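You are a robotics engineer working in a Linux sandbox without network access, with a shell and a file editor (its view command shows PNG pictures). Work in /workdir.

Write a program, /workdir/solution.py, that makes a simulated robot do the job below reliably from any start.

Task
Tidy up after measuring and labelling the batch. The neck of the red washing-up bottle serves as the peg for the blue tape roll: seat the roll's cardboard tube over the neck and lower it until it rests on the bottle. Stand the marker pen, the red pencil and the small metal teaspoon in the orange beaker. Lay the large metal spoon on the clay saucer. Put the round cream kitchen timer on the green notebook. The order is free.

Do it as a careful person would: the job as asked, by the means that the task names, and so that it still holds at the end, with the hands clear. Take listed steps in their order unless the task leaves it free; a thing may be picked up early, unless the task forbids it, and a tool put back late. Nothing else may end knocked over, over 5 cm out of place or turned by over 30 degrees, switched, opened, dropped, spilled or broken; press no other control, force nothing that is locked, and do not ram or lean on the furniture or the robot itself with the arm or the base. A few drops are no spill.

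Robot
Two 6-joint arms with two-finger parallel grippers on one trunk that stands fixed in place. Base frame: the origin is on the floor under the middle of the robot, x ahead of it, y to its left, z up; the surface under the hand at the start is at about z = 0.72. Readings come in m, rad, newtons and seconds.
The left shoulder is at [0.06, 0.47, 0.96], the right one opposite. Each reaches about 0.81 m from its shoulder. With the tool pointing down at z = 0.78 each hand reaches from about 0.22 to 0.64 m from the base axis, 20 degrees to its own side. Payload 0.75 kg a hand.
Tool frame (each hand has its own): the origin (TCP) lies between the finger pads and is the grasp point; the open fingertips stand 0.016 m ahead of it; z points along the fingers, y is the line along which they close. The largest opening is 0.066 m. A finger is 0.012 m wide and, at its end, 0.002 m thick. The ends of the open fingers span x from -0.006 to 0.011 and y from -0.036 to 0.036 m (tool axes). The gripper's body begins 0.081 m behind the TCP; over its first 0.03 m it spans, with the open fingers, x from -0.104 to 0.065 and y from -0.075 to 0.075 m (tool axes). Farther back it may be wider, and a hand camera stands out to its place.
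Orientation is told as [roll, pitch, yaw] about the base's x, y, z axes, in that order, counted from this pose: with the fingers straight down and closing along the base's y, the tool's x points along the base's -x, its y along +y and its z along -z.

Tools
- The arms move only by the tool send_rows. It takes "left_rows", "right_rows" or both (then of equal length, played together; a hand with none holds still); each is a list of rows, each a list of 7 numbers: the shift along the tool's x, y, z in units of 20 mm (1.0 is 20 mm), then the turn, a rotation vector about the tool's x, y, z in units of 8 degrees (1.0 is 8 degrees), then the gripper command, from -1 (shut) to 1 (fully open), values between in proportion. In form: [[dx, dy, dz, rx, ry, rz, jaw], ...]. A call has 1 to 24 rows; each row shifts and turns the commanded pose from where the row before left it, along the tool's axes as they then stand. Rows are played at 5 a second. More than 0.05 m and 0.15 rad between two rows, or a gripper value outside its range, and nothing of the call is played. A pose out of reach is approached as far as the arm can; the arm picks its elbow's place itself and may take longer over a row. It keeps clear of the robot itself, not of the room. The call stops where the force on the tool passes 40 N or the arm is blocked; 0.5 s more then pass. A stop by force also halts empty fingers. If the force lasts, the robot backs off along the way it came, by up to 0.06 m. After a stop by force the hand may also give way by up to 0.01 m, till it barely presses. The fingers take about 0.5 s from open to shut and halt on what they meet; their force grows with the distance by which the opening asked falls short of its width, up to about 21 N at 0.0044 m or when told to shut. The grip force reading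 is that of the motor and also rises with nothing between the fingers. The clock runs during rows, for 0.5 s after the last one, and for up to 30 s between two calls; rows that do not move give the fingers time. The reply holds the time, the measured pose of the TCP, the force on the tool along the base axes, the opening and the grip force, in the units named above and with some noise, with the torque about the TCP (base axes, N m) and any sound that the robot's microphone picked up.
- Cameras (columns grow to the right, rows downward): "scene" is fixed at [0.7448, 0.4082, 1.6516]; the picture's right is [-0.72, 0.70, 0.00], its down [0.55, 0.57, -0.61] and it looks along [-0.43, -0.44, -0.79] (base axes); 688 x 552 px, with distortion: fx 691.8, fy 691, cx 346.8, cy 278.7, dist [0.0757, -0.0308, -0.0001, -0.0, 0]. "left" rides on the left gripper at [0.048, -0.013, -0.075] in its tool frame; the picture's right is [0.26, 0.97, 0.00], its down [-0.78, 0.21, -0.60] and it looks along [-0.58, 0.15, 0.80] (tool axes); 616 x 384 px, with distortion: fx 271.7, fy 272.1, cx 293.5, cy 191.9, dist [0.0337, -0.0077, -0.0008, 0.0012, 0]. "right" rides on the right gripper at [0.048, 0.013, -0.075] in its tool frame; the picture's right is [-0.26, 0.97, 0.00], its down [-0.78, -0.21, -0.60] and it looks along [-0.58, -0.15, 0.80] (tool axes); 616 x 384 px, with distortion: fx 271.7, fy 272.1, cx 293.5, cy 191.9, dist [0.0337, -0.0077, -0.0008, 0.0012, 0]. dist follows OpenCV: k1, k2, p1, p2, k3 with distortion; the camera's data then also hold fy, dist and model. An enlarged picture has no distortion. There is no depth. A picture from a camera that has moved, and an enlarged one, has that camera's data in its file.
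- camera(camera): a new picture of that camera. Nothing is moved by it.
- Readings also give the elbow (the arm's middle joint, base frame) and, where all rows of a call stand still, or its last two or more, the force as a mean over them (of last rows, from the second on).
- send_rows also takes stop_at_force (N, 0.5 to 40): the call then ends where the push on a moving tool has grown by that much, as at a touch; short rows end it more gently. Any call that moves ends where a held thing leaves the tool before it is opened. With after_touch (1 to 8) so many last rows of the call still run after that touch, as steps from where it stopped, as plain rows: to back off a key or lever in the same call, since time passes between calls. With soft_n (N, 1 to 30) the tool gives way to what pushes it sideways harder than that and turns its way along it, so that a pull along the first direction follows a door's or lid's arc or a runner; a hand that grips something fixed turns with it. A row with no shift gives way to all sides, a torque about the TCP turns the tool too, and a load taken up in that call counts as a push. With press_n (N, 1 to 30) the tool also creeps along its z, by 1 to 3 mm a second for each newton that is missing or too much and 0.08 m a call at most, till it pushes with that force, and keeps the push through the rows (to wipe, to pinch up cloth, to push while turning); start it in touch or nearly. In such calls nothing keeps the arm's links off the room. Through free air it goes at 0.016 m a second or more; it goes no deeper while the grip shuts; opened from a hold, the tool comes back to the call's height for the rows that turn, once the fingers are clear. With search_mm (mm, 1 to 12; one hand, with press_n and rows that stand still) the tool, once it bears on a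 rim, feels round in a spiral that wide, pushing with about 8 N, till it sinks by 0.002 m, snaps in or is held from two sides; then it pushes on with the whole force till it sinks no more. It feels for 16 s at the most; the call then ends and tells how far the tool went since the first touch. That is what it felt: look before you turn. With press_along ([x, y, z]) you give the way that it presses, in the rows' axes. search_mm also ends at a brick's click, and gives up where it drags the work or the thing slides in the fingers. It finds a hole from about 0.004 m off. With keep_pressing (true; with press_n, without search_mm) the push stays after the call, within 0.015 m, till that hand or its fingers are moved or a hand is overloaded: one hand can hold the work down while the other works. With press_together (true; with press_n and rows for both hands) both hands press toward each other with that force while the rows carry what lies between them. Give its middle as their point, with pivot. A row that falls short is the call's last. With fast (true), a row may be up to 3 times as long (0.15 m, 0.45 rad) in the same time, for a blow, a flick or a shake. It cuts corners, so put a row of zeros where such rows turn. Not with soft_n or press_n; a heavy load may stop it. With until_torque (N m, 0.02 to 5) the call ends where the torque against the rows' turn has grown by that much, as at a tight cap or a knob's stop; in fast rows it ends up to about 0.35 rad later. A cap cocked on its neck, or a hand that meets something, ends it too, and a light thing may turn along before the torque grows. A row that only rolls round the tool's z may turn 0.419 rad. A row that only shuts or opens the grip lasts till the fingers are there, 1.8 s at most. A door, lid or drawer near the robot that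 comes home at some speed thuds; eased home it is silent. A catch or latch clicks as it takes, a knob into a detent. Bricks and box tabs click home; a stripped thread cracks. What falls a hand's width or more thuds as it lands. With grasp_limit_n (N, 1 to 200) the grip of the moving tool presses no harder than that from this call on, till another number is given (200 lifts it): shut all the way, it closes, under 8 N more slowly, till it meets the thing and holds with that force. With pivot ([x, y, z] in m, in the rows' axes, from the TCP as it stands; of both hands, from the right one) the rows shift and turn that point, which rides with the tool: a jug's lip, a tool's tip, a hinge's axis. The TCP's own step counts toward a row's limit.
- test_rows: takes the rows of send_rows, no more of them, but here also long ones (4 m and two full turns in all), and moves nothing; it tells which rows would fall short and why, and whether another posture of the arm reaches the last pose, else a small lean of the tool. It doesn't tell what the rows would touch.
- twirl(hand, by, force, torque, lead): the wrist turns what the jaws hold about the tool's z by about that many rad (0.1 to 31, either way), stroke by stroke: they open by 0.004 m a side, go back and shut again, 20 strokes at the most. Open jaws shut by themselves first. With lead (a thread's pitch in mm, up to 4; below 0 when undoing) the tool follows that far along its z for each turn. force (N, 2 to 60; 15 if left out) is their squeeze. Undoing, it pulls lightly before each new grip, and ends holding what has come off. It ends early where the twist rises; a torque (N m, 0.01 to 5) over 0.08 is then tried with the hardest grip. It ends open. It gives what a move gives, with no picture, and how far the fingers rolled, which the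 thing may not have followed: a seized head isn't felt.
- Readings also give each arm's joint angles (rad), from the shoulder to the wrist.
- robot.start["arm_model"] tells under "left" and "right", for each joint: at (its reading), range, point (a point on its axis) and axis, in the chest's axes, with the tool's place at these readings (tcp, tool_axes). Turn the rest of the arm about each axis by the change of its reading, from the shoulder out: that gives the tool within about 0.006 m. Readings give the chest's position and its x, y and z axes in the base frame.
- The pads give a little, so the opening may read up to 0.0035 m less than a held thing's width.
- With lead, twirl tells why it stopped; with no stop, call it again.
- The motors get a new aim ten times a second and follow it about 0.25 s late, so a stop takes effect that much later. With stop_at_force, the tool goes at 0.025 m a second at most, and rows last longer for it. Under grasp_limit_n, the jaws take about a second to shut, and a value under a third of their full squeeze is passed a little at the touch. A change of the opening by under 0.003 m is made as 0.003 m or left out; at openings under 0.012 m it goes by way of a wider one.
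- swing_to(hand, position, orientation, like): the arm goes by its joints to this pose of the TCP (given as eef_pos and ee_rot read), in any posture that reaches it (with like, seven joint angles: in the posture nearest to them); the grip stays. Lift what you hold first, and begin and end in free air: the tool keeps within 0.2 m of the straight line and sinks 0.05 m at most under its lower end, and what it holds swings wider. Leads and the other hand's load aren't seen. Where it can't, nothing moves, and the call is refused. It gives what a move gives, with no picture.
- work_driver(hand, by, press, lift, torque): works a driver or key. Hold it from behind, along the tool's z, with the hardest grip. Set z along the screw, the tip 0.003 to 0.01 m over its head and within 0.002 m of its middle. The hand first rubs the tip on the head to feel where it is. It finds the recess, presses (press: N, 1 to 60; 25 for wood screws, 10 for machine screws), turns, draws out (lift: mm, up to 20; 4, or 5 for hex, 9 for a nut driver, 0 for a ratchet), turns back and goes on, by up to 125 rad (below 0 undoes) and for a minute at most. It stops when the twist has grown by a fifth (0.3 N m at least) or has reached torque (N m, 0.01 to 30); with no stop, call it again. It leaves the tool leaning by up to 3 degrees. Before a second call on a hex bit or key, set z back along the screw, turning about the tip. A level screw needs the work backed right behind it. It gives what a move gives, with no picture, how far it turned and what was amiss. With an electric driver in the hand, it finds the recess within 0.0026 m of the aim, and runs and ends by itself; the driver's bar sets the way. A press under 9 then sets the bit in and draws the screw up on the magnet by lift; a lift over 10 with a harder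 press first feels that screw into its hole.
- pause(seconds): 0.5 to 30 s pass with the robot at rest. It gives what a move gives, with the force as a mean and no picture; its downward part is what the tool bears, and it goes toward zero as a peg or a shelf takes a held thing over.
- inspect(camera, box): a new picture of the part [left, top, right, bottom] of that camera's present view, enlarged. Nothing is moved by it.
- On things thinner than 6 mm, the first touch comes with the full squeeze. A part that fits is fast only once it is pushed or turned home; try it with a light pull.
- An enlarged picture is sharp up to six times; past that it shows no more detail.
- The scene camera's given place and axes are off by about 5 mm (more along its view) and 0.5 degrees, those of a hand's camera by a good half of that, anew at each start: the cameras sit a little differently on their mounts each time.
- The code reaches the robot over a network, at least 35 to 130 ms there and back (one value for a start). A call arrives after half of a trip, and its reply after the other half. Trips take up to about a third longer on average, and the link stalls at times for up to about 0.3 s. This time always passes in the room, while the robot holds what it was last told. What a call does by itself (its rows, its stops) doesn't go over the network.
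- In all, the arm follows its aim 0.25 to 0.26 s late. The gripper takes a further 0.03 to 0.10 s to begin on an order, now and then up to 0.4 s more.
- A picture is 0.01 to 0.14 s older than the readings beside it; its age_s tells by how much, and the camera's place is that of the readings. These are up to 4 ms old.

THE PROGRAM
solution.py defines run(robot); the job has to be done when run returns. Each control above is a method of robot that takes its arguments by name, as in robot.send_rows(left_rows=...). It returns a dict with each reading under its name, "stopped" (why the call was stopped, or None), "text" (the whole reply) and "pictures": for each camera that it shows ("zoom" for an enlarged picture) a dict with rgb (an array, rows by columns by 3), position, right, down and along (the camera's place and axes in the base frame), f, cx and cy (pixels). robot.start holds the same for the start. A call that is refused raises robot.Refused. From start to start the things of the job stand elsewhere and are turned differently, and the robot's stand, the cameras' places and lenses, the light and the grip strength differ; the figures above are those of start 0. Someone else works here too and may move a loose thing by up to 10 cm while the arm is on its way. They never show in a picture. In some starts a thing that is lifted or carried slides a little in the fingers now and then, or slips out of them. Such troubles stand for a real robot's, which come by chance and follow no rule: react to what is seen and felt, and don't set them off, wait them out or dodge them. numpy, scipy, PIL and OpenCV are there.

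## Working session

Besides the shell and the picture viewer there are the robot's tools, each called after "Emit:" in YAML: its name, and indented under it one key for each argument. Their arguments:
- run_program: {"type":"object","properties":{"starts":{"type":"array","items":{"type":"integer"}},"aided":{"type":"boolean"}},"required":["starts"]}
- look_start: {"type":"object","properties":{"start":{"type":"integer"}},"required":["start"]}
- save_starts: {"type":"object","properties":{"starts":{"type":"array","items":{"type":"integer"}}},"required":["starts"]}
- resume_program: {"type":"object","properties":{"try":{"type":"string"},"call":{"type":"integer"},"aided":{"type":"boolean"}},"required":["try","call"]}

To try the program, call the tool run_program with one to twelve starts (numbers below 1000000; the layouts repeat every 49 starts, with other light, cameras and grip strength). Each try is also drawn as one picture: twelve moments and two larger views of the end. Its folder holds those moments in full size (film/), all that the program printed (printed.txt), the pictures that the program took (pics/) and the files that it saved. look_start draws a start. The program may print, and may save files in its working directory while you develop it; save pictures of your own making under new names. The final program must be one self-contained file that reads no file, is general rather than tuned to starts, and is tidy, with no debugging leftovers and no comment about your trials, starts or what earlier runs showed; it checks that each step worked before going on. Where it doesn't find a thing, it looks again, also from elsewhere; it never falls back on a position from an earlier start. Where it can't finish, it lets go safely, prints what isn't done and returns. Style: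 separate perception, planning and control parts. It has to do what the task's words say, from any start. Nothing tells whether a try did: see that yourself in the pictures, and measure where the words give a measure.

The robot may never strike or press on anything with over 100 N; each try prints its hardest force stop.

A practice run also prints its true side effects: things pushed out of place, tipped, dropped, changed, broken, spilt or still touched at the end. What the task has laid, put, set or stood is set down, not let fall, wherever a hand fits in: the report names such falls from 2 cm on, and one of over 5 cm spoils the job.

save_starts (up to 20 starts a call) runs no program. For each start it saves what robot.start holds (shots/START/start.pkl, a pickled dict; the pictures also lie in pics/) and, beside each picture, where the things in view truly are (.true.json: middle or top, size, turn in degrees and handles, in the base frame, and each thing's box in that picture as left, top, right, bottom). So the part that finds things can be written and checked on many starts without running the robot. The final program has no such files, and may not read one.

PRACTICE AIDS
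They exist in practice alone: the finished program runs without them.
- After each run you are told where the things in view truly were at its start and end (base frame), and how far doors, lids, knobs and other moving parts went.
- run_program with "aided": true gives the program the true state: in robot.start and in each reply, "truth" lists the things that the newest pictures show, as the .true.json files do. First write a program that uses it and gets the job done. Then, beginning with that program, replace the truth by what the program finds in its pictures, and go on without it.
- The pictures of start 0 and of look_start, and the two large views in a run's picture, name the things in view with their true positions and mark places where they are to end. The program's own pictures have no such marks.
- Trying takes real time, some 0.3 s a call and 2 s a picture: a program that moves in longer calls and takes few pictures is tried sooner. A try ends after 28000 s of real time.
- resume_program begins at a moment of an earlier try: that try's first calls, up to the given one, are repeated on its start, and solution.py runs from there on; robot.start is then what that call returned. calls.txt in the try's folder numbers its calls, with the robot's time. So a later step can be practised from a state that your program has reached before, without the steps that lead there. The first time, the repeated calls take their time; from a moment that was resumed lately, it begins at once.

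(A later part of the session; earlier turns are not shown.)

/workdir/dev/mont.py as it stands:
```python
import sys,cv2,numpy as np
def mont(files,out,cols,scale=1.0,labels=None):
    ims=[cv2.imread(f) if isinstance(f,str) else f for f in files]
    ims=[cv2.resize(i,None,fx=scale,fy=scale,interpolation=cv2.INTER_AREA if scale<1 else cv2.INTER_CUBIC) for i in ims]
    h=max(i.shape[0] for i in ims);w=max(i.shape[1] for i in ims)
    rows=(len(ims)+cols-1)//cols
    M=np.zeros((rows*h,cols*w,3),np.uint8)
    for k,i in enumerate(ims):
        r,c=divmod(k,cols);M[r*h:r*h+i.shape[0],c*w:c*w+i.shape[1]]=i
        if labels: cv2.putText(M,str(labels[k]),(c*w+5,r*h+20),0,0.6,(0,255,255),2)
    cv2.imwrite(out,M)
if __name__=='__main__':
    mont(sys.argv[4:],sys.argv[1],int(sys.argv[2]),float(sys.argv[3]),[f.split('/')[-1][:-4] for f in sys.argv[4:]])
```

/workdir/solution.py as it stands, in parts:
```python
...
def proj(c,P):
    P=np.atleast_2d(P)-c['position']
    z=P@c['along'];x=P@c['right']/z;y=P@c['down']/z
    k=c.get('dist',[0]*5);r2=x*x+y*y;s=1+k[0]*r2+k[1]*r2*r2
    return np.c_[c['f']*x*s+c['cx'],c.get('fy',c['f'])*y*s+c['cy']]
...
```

View /workdir/dev/z3.png

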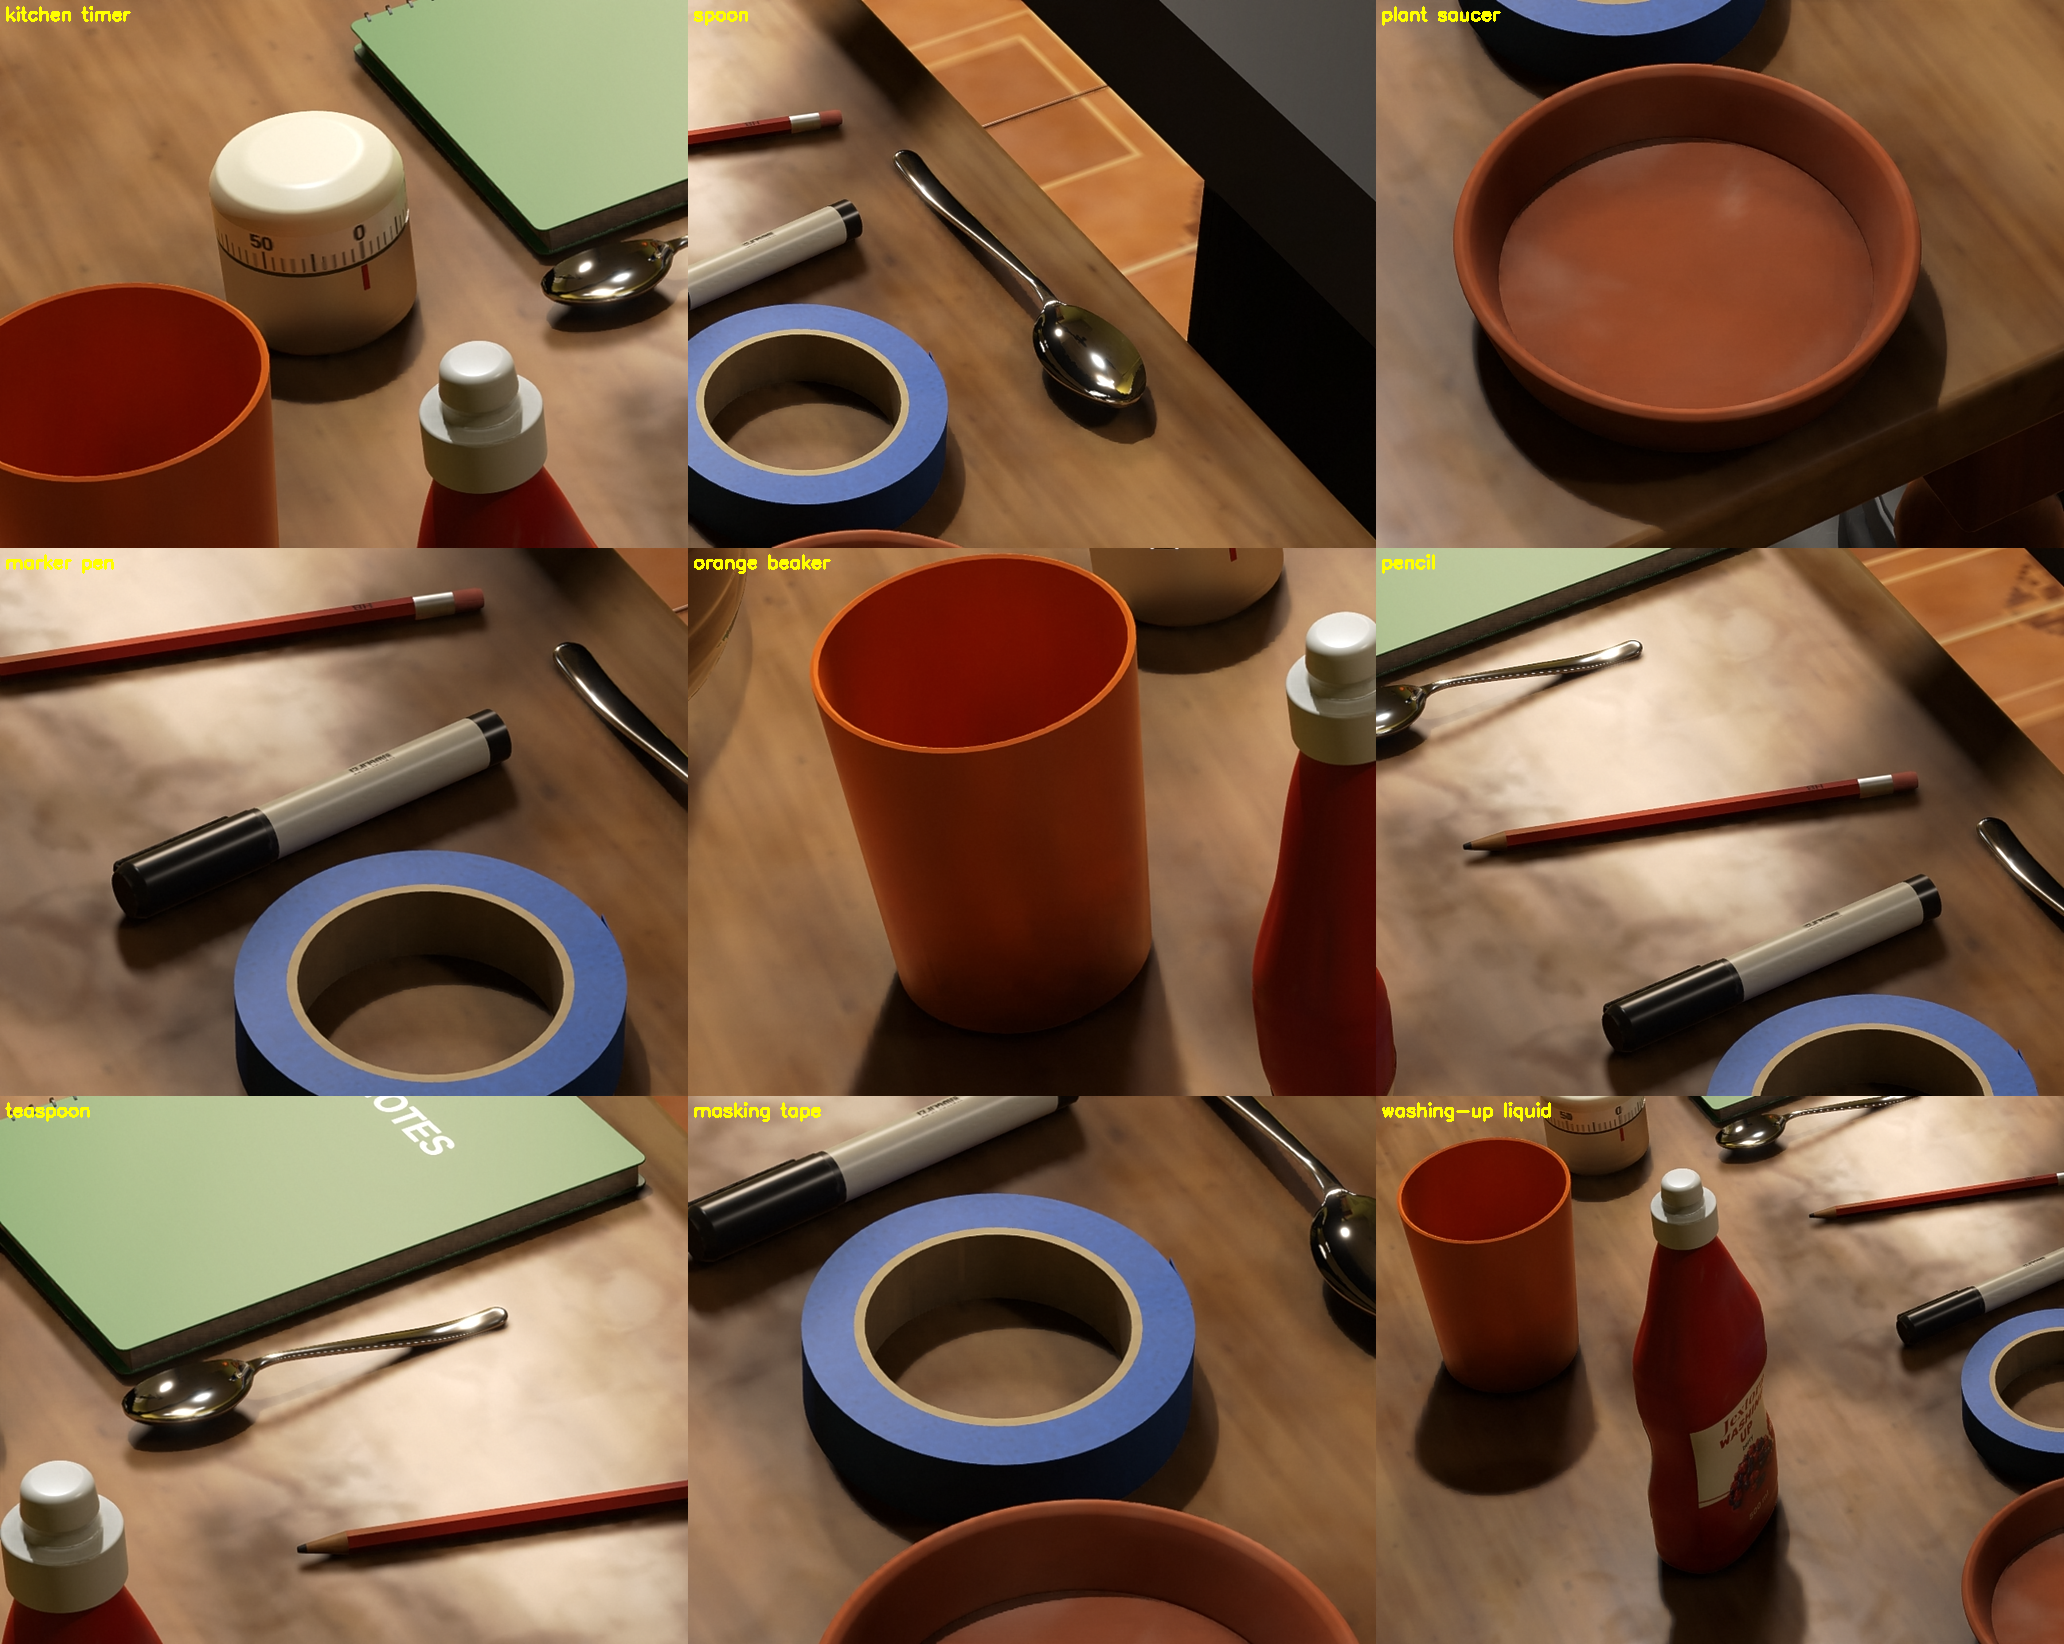

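View /workdir/dev/z10.png

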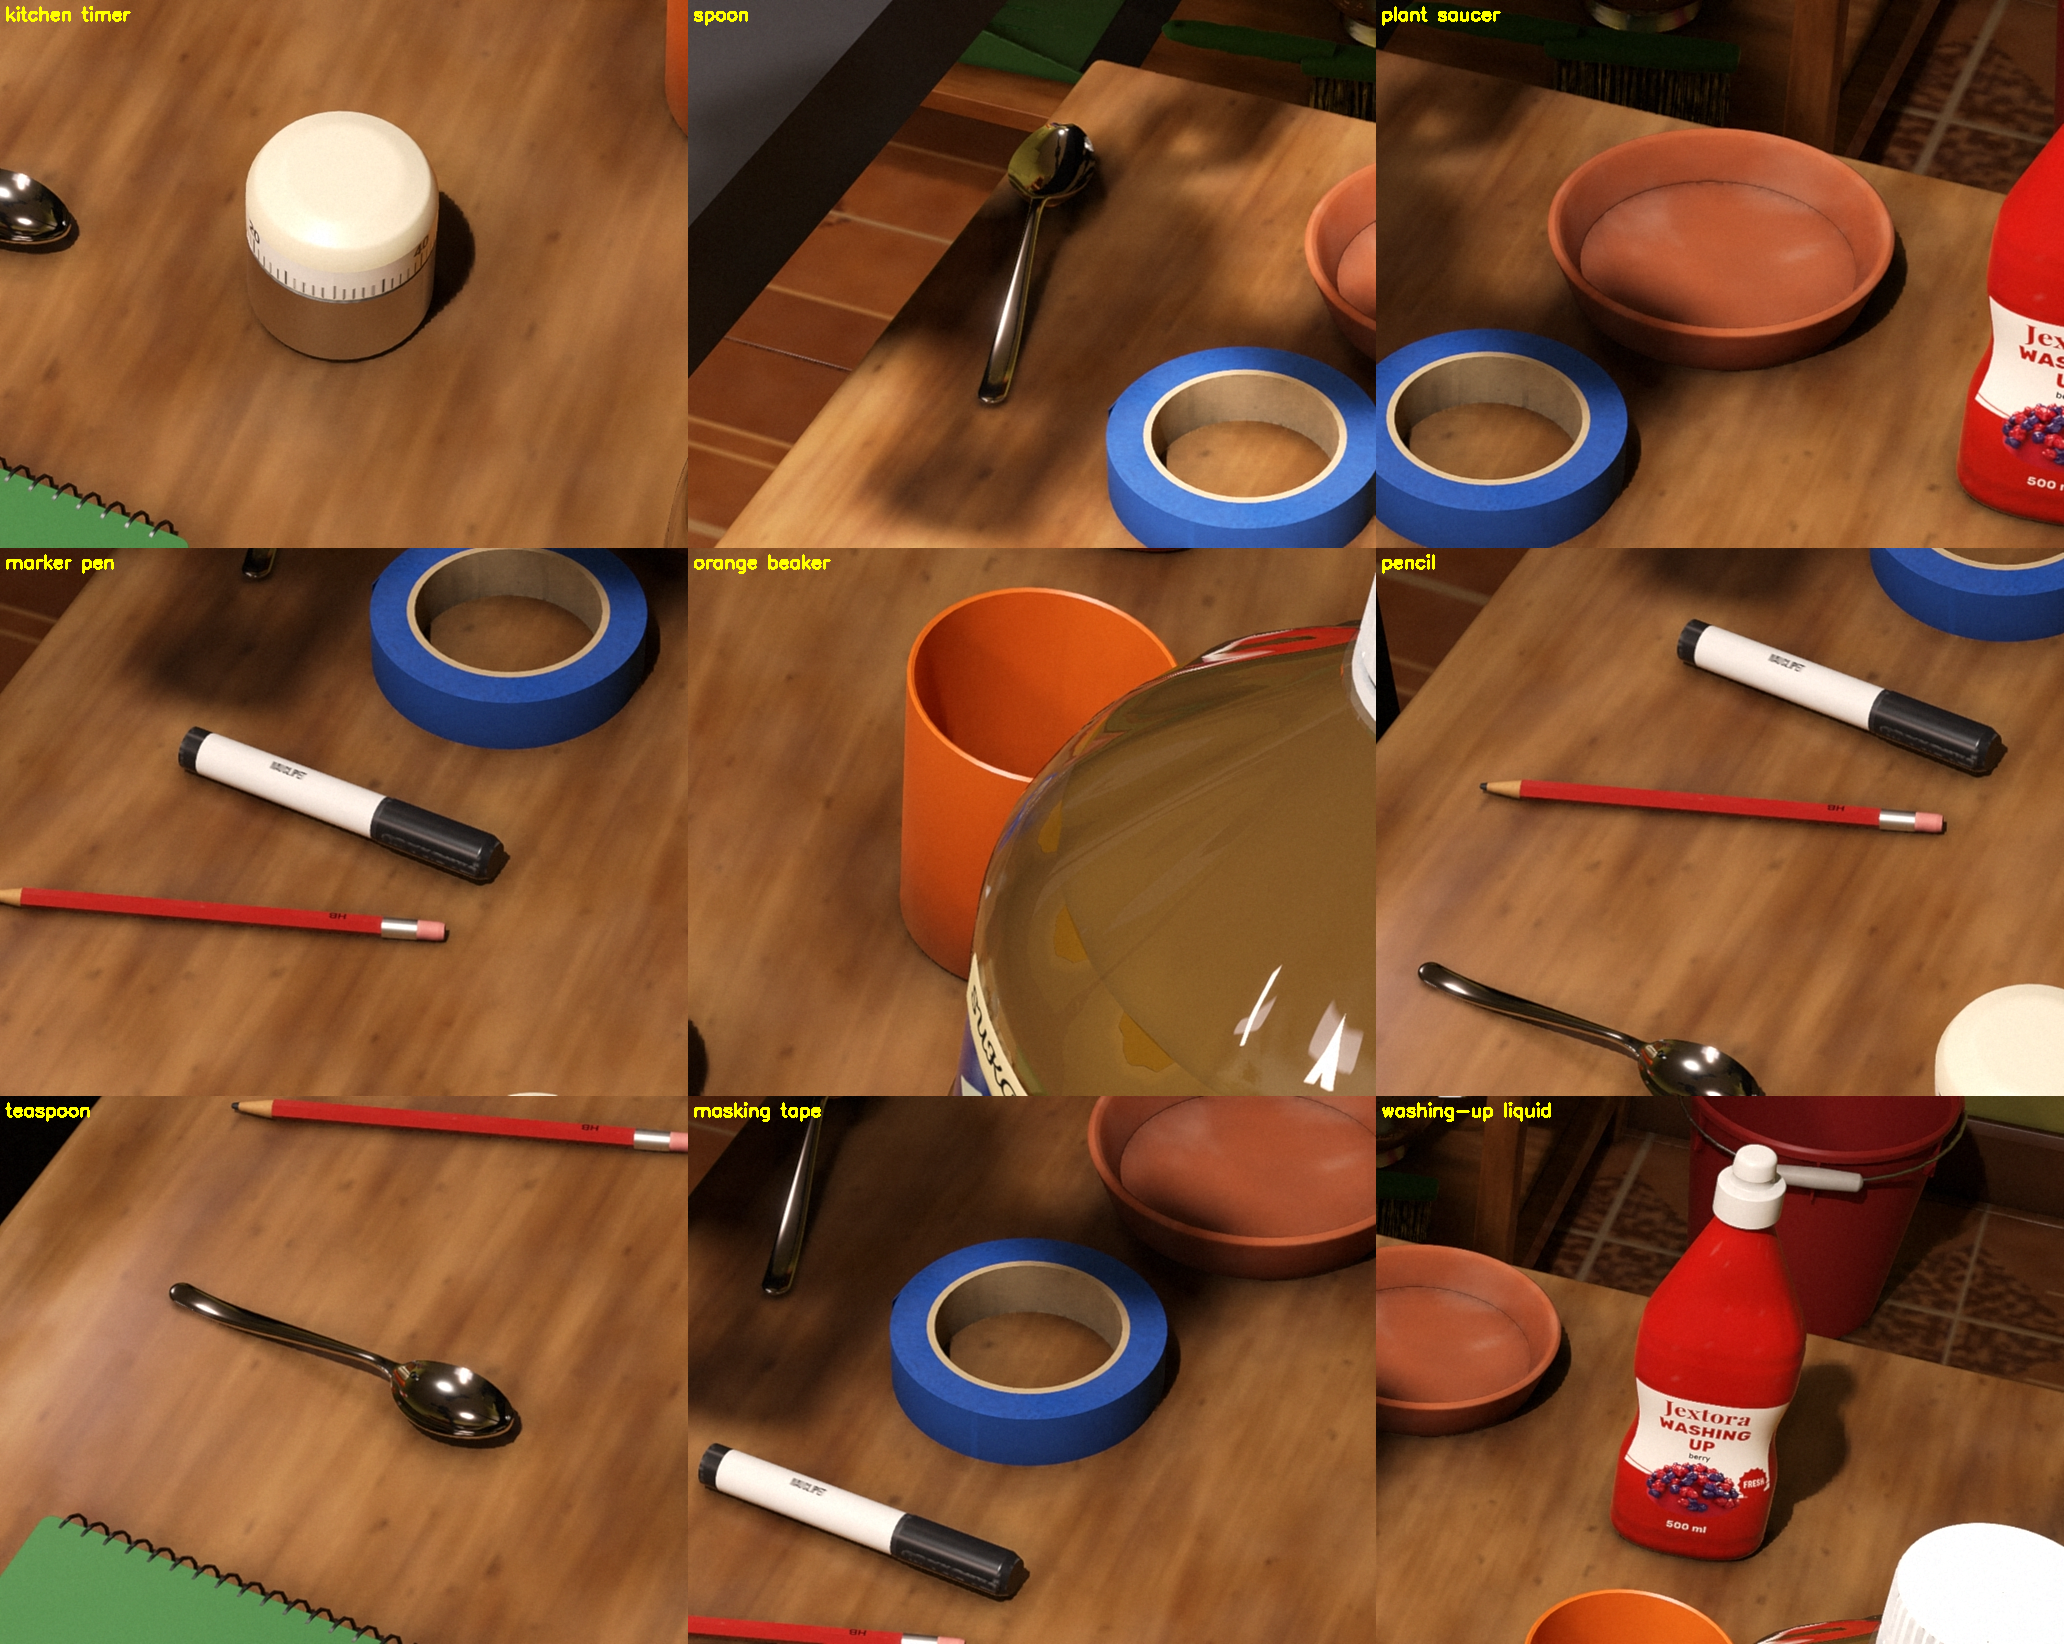

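```bash
cd /workdir/dev; cat > geo.py <<'E'
import numpy as np, cv2, pickle, json
def proj(c,P):
    P=np.asarray(P,float)-c['position']
    z=P@c['along'];x=P@c['right']/z;y=P@c['down']/z
    k=c.get('dist',[0]*5);r2=x*x+y*y;s=1+k[0]*r2+k[1]*r2*r2
    xd=x*s+2*k[2]*x*y+k[3]*(r2+2*x*x); yd=y*s+k[2]*(r2+2*y*y)+2*k[3]*x*y
    return np.stack([c['f']*xd+c['cx'],c.get('fy',c['f'])*yd+c['cy']],-1)
def plane(c,o,u,v,ur,vr,res):
    U,V=np.meshgrid(np.arange(ur[0],ur[1],res),np.arange(vr[1],vr[0],-res))
    P=np.asarray(o)+U[...,None]*np.asarray(u)+V[...,None]*np.asarray(v)
    p=proj(c,P).astype(np.float32)
    return cv2.remap(c['rgb'],p[...,0],p[...,1],cv2.INTER_LINEAR)[:,:,::-1].copy()
def grid(im,ur,vr,res,step=0.01):
    for u in np.arange(np.ceil(ur[0]/step),ur[1]/step)*step:
        x=int(round((u-ur[0])/res)); im[:,x]=(im[:,x]*0.6+100).astype(np.uint8); cv2.putText(im,str(int(round(u*1000))),(x+1,12),0,0.35,(0,255,255))
    for v in np.arange(np.floor(vr[0]/step)+1,vr[1]/step)*step:
        y=int(round((vr[1]-v)/res))
        if y<im.shape[0]: im[y]=(im[y]*0.6+100).astype(np.uint8); cv2.putText(im,str(int(round(v*1000))),(1,y-1),0,0.35,(0,255,255))
    return im
E
python3 -c "
from geo import *
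from mont import *
ims=[]
for s in (10,3):
    d=pickle.load(open(f'../runs/003_start{s}/zooms.pkl','rb'))
    T={t['name']:t for t in d['start']['truth']}
    t=T['washing-up liquid'];c=d[t['name']];a=np.radians(t['yaw'])
    o=np.array(t['centre']);o[2]=0.72
    u=np.array([np.cos(a),np.sin(a),0])
    if s==3:
        w=o-c['position'];u=np.array([w[1],-w[0],0]);u/=np.linalg.norm(u); print(np.degrees(np.arctan2(u[1],u[0])),t['yaw'])
    ur,vr=(-0.07,0.07),(-0.02,0.25)
    ims.append(grid(plane(c,o,u,[0,0,1],ur,vr,0.00025),ur,vr,0.00025))
    t=T['masking tape'];c=d[t['name']];o=np.array(t['centre']);o[2]=0.745
    ur,vr=(-0.07,0.07),(-0.07,0.07)
    ims.append(grid(plane(c,o,[1,0,0],[0,1,0],ur,vr,0.00025),ur,vr,0.00025))
mont(ims,'b.png',4)
"
```

```text
162.02774009395972 -141.0
```

View /workdir/dev/b.png

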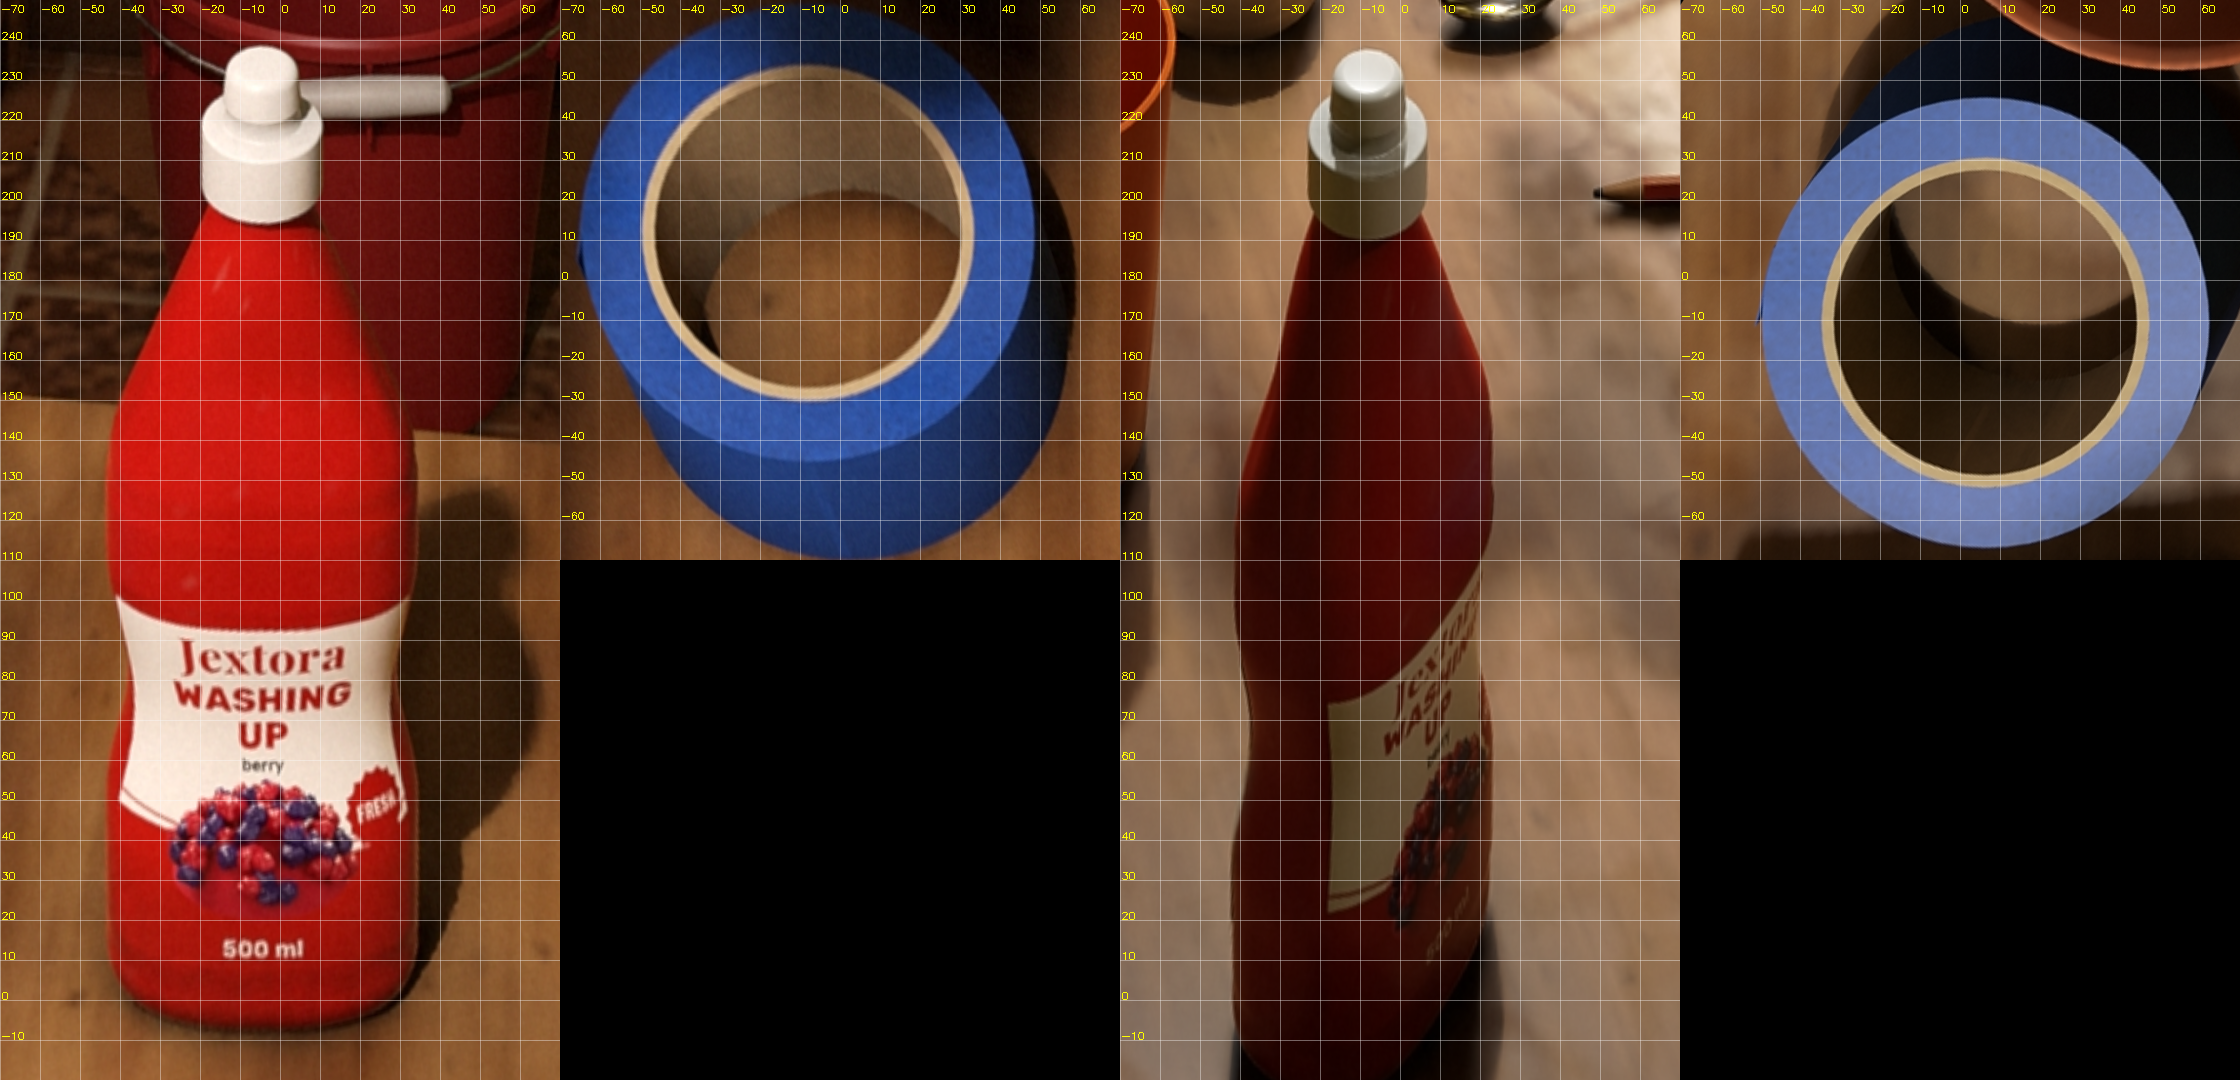

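```bash
cd /workdir/dev; python3 -c "
import pickle,numpy as np
np.set_printoptions(precision=4,suppress=True,linewidth=200)
from scipy.spatial.transform import Rotation as Ro
for s in range(0,20,3):
    d=pickle.load(open(f'../shots/{s}/start.pkl','rb'))
    for side in ('left','right'):
        m=d['arm_model'][side]
        P=np.array(m['point']);A=np.array(m['axis']);q=np.array(m['at'])
        # unwind to zero config
        tcp=np.array(m['tcp']);R=np.array(m['tool_axes']).T
        P=P.copy();A=A.copy()
        for j in range(7):
            if j==2: continue
            r=Ro.from_rotvec(-q[j]*A[j]/np.linalg.norm(A[j])).as_matrix()
            o=P[j].copy()
            P[j+1:]=(P[j+1:]-o)@r.T+o;A[j+1:]=A[j+1:]@r.T;tcp=r@(tcp-o)+o;R=r@R
        if s in(0,9): print(side,'\n',P,'\n',A,'\n',R)
        print(s,side,tcp,P[1],d['chest position'],d[side+'_eef_pos'])
        c=d['pictures'][side]
        Rt=Ro.from_euler('xyz',d[side+'_ee_rot']).as_matrix()@np.diag([-1,1,-1])
        print('   cam',Rt.T@(c['position']-d[side+'_eef_pos']),Rt.T@c['along'],Rt.T@c['right'],c['f'],c['cx'],c['cy'],c['rgb'].shape,c['dist'])
    c=d['pictures']['scene'];print('   scene',c['position'],c['f'],c['rgb'].shape)
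"
python3 -c "
from mont import *
mont([f'../shots/{i}/pics/000_{c}.png' for i in range(1,7) for c in ('right','left')],'h.png',3,1)
"
```

```text
left 
 [[ 0.06    0.47   -0.048 ]
 [ 0.06    0.47    0.    ]
 [ 0.06    0.47    0.    ]
 [ 0.1196  0.47    0.3   ]
 [ 0.1196  0.47    0.5   ]
 [ 0.1196  0.47    0.6   ]
 [ 0.1196  0.4701  0.7047]] 
 [[ 0.      0.     -1.    ]
 [ 0.      0.9999  0.    ]
 [ 0.      0.      0.    ]
 [ 0.      0.9999 -0.    ]
 [-0.0002 -0.     -1.    ]
 [-0.0001  1.     -0.    ]
 [-0.0001 -0.     -1.    ]] 
 [[ 1.      0.0008 -0.0006]
 [-0.0007  1.      0.    ]
 [ 0.0006 -0.      1.    ]]
0 left [0.1196 0.47   0.7997] [0.06 0.47 0.  ] [0.0, 0.0, 0.9598] [0.2787, 0.0812, 1.0635]
   cam [ 0.048  -0.0127 -0.0751] [-0.5761  0.1515  0.8032] [0.2554 0.9669 0.0007] 271.7 293.5 191.9 (384, 616, 3) [ 0.0337 -0.0077 -0.0008  0.0012  0.    ]
right 
 [[ 0.06   -0.47   -0.0481]
 [ 0.06   -0.47    0.    ]
 [ 0.06   -0.47    0.    ]
 [ 0.1195 -0.47    0.3   ]
 [ 0.1195 -0.47    0.5   ]
 [ 0.1195 -0.47    0.6   ]
 [ 0.1195 -0.4701  0.7048]] 
 [[ 0.      0.      1.    ]
 [-0.      1.      0.    ]
 [ 0.      0.      0.    ]
 [-0.      1.     -0.    ]
 [ 0.      0.      1.    ]
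 [ 0.0001  1.      0.    ]
 [-0.0001  0.      1.    ]] 
 [[ 1.     -0.0008 -0.0009]
 [ 0.0007  1.      0.    ]
 [ 0.0009  0.      1.    ]]
0 right [ 0.1194 -0.47    0.7998] [ 0.06 -0.47  0.  ] [0.0, 0.0, 0.9598] [0.2849, -0.2111, 1.1178]
   cam [ 0.0481  0.0126 -0.075 ] [-0.5764 -0.1539  0.8025] [-0.257   0.9664  0.0009] 271.7 293.5 191.9 (384, 616, 3) [ 0.0337 -0.0077 -0.0008  0.0012  0.    ]
   scene [0.7448 0.4082 1.6516] 691.8 (552, 688, 3)
3 left [0.1193 0.47   0.7996] [0.06 0.47 0.  ] [-0.0002, 0.0001, 0.9599] [0.2729, 0.099, 1.0637]
   cam [ 0.0488 -0.0124 -0.0749] [-0.5778  0.1544  0.8015] [ 0.2578  0.9661 -0.0003] 271.7 293.5 191.9 (384, 616, 3) [ 0.0337 -0.0077 -0.0008  0.0012  0.    ]
3 right [ 0.1194 -0.47    0.7999] [ 0.06 -0.47  0.  ] [-0.0002, 0.0001, 0.9599] [0.3862, -0.2615, 1.0635]
   cam [ 0.0483  0.0127 -0.0753] [-0.5772 -0.1521  0.8022] [-0.2556  0.9667 -0.0006] 271.7 293.5 191.9 (384, 616, 3) [ 0.0337 -0.0077 -0.0008  0.0012  0.    ]
   scene [0.8282 0.8953 1.6089] 732.0 (552, 688, 3)
6 left [0.1195 0.47   0.7997] [0.06 0.47 0.  ] [0.0, -0.0001, 0.9599] [0.2821, 0.0699, 1.0988]
   cam [ 0.048  -0.0125 -0.0749] [-0.5781  0.1519  0.8016] [0.255  0.9669 0.0007] 271.7 293.5 191.9 (384, 616, 3) [ 0.0337 -0.0077 -0.0008  0.0012  0.    ]
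6 right [ 0.1194 -0.47    0.7997] [ 0.06 -0.47  0.  ] [0.0, -0.0001, 0.9599] [0.315, -0.1613, 1.0919]
   cam [ 0.048   0.0127 -0.075 ] [-0.5785 -0.1514  0.8015] [-0.255   0.967  -0.0014] 271.7 293.5 191.9 (384, 616, 3) [ 0.0337 -0.0077 -0.0008  0.0012  0.    ]
   scene [0.8808 0.0389 1.7143] 684.1 (552, 688, 3)
left 
 [[ 0.06    0.47   -0.048 ]
 [ 0.06    0.47    0.    ]
 [ 0.06    0.47    0.    ]
 [ 0.1195  0.47    0.3   ]
 [ 0.1195  0.47    0.5   ]
 [ 0.1195  0.47    0.6   ]
 [ 0.1195  0.47    0.7047]] 
 [[ 0.      0.     -1.    ]
 [ 0.      1.      0.    ]
 [ 0.      0.      0.    ]
 [ 0.      1.      0.    ]
 [ 0.0001 -0.0001 -1.    ]
 [ 0.      1.     -0.    ]
 [ 0.0002  0.     -1.    ]] 
 [[ 1.      0.0009 -0.001 ]
 [-0.0009  1.     -0.    ]
 [ 0.001   0.      1.    ]]
9 left [0.1194 0.47   0.7997] [0.06 0.47 0.  ] [0.0, -0.0, 0.9601] [0.3126, 0.1676, 1.0644]
   cam [ 0.0479 -0.0122 -0.075 ] [-0.576   0.1534  0.803 ] [ 0.2559  0.9668 -0.0011] 271.7 293.5 191.9 (384, 616, 3) [ 0.0337 -0.0077 -0.0008  0.0012  0.    ]
right 
 [[ 0.06   -0.47   -0.0481]
 [ 0.06   -0.47    0.    ]
 [ 0.06   -0.47    0.    ]
 [ 0.1196 -0.47    0.3   ]
 [ 0.1195 -0.47    0.4999]
 [ 0.1195 -0.4701  0.6   ]
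 [ 0.1195 -0.47    0.7048]] 
 [[ 0.      0.      1.    ]
 [ 0.      1.      0.    ]
 [ 0.      0.      0.    ]
 [ 0.      1.      0.    ]
 [ 0.     -0.0001  1.    ]
 [ 0.0001  1.      0.0001]
 [-0.0001 -0.0001  1.    ]] 
 [[ 1.     -0.0007 -0.0009]
 [ 0.0006  1.     -0.0001]
 [ 0.0009  0.0001  1.    ]]
9 right [ 0.1194 -0.47    0.7998] [ 0.06 -0.47  0.  ] [0.0, -0.0, 0.9601] [0.2724, -0.0999, 1.0641]
   cam [ 0.0484  0.0129 -0.0751] [-0.5776 -0.1517  0.802 ] [-0.2545  0.967  -0.0004] 271.7 293.5 191.9 (384, 616, 3) [ 0.0337 -0.0077 -0.0008  0.0012  0.    ]
   scene [ 0.77   -0.6666  1.9978] 732.0 (552, 688, 3)
12 left [0.1195 0.47   0.7997] [0.06 0.47 0.  ] [-0.0001, 0.0, 0.9599] [0.3193, 0.1536, 1.0632]
   cam [ 0.0481 -0.0129 -0.075 ] [-0.5767  0.1533  0.8025] [ 0.2556  0.9667 -0.0011] 271.7 293.5 191.9 (384, 616, 3) [ 0.0337 -0.0077 -0.0008  0.0012  0.    ]
12 right [ 0.1197 -0.47    0.7997] [ 0.06 -0.47  0.  ] [-0.0001, 0.0, 0.9599] [0.2743, -0.0947, 1.0627]
   cam [ 0.0481  0.0128 -0.075 ] [-0.5759 -0.1524  0.8032] [-0.2556  0.9667  0.0002] 271.7 293.5 191.9 (384, 616, 3) [ 0.0337 -0.0077 -0.0008  0.0012  0.    ]
   scene [ 0.8558 -0.4174  1.6091] 589.1 (552, 688, 3)
15 left [0.1196 0.4699 0.7999] [ 0.06  0.47 -0.  ] [-0.0, -0.0, 0.9601] [0.2899, 0.0177, 1.0616]
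   cam [ 0.0487 -0.013  -0.0749] [-0.579   0.1536  0.8007] [ 0.2559  0.9667 -0.0003] 271.7 293.5 191.9 (384, 616, 3) [ 0.0337 -0.0077 -0.0008  0.0012  0.    ]
15 right [ 0.1194 -0.47    0.7999] [ 0.06 -0.47  0.  ] [-0.0, -0.0, 0.9601] [0.4109, -0.4049, 1.1041]
   cam [ 0.048   0.0123 -0.075 ] [-0.5793 -0.1514  0.8009] [-0.2553  0.9669 -0.0018] 271.7 293.5 191.9 (384, 616, 3) [ 0.0337 -0.0077 -0.0008  0.0012  0.    ]
   scene [0.921  0.2898 1.5967] 643.6 (552, 688, 3)
18 left [0.1195 0.47   0.7997] [0.06 0.47 0.  ] [0.0, -0.0001, 0.9603] [0.2883, 0.0314, 1.0623]
   cam [ 0.0485 -0.0125 -0.0751] [-0.5774  0.1532  0.802 ] [0.257  0.9664 0.0004] 271.7 293.5 191.9 (384, 616, 3) [ 0.0337 -0.0077 -0.0008  0.0012  0.    ]
18 right [ 0.1194 -0.47    0.7998] [ 0.06 -0.47  0.  ] [0.0, -0.0001, 0.9603] [0.2895, -0.2047, 1.136]
   cam [ 0.0483  0.013  -0.0749] [-0.5757 -0.1545  0.8029] [-0.2557  0.9667  0.0026] 271.7 293.5 191.9 (384, 616, 3) [ 0.0337 -0.0077 -0.0008  0.0012  0.    ]
   scene [ 0.9236 -0.2172  1.682 ] 587.4 (552, 688, 3)
```

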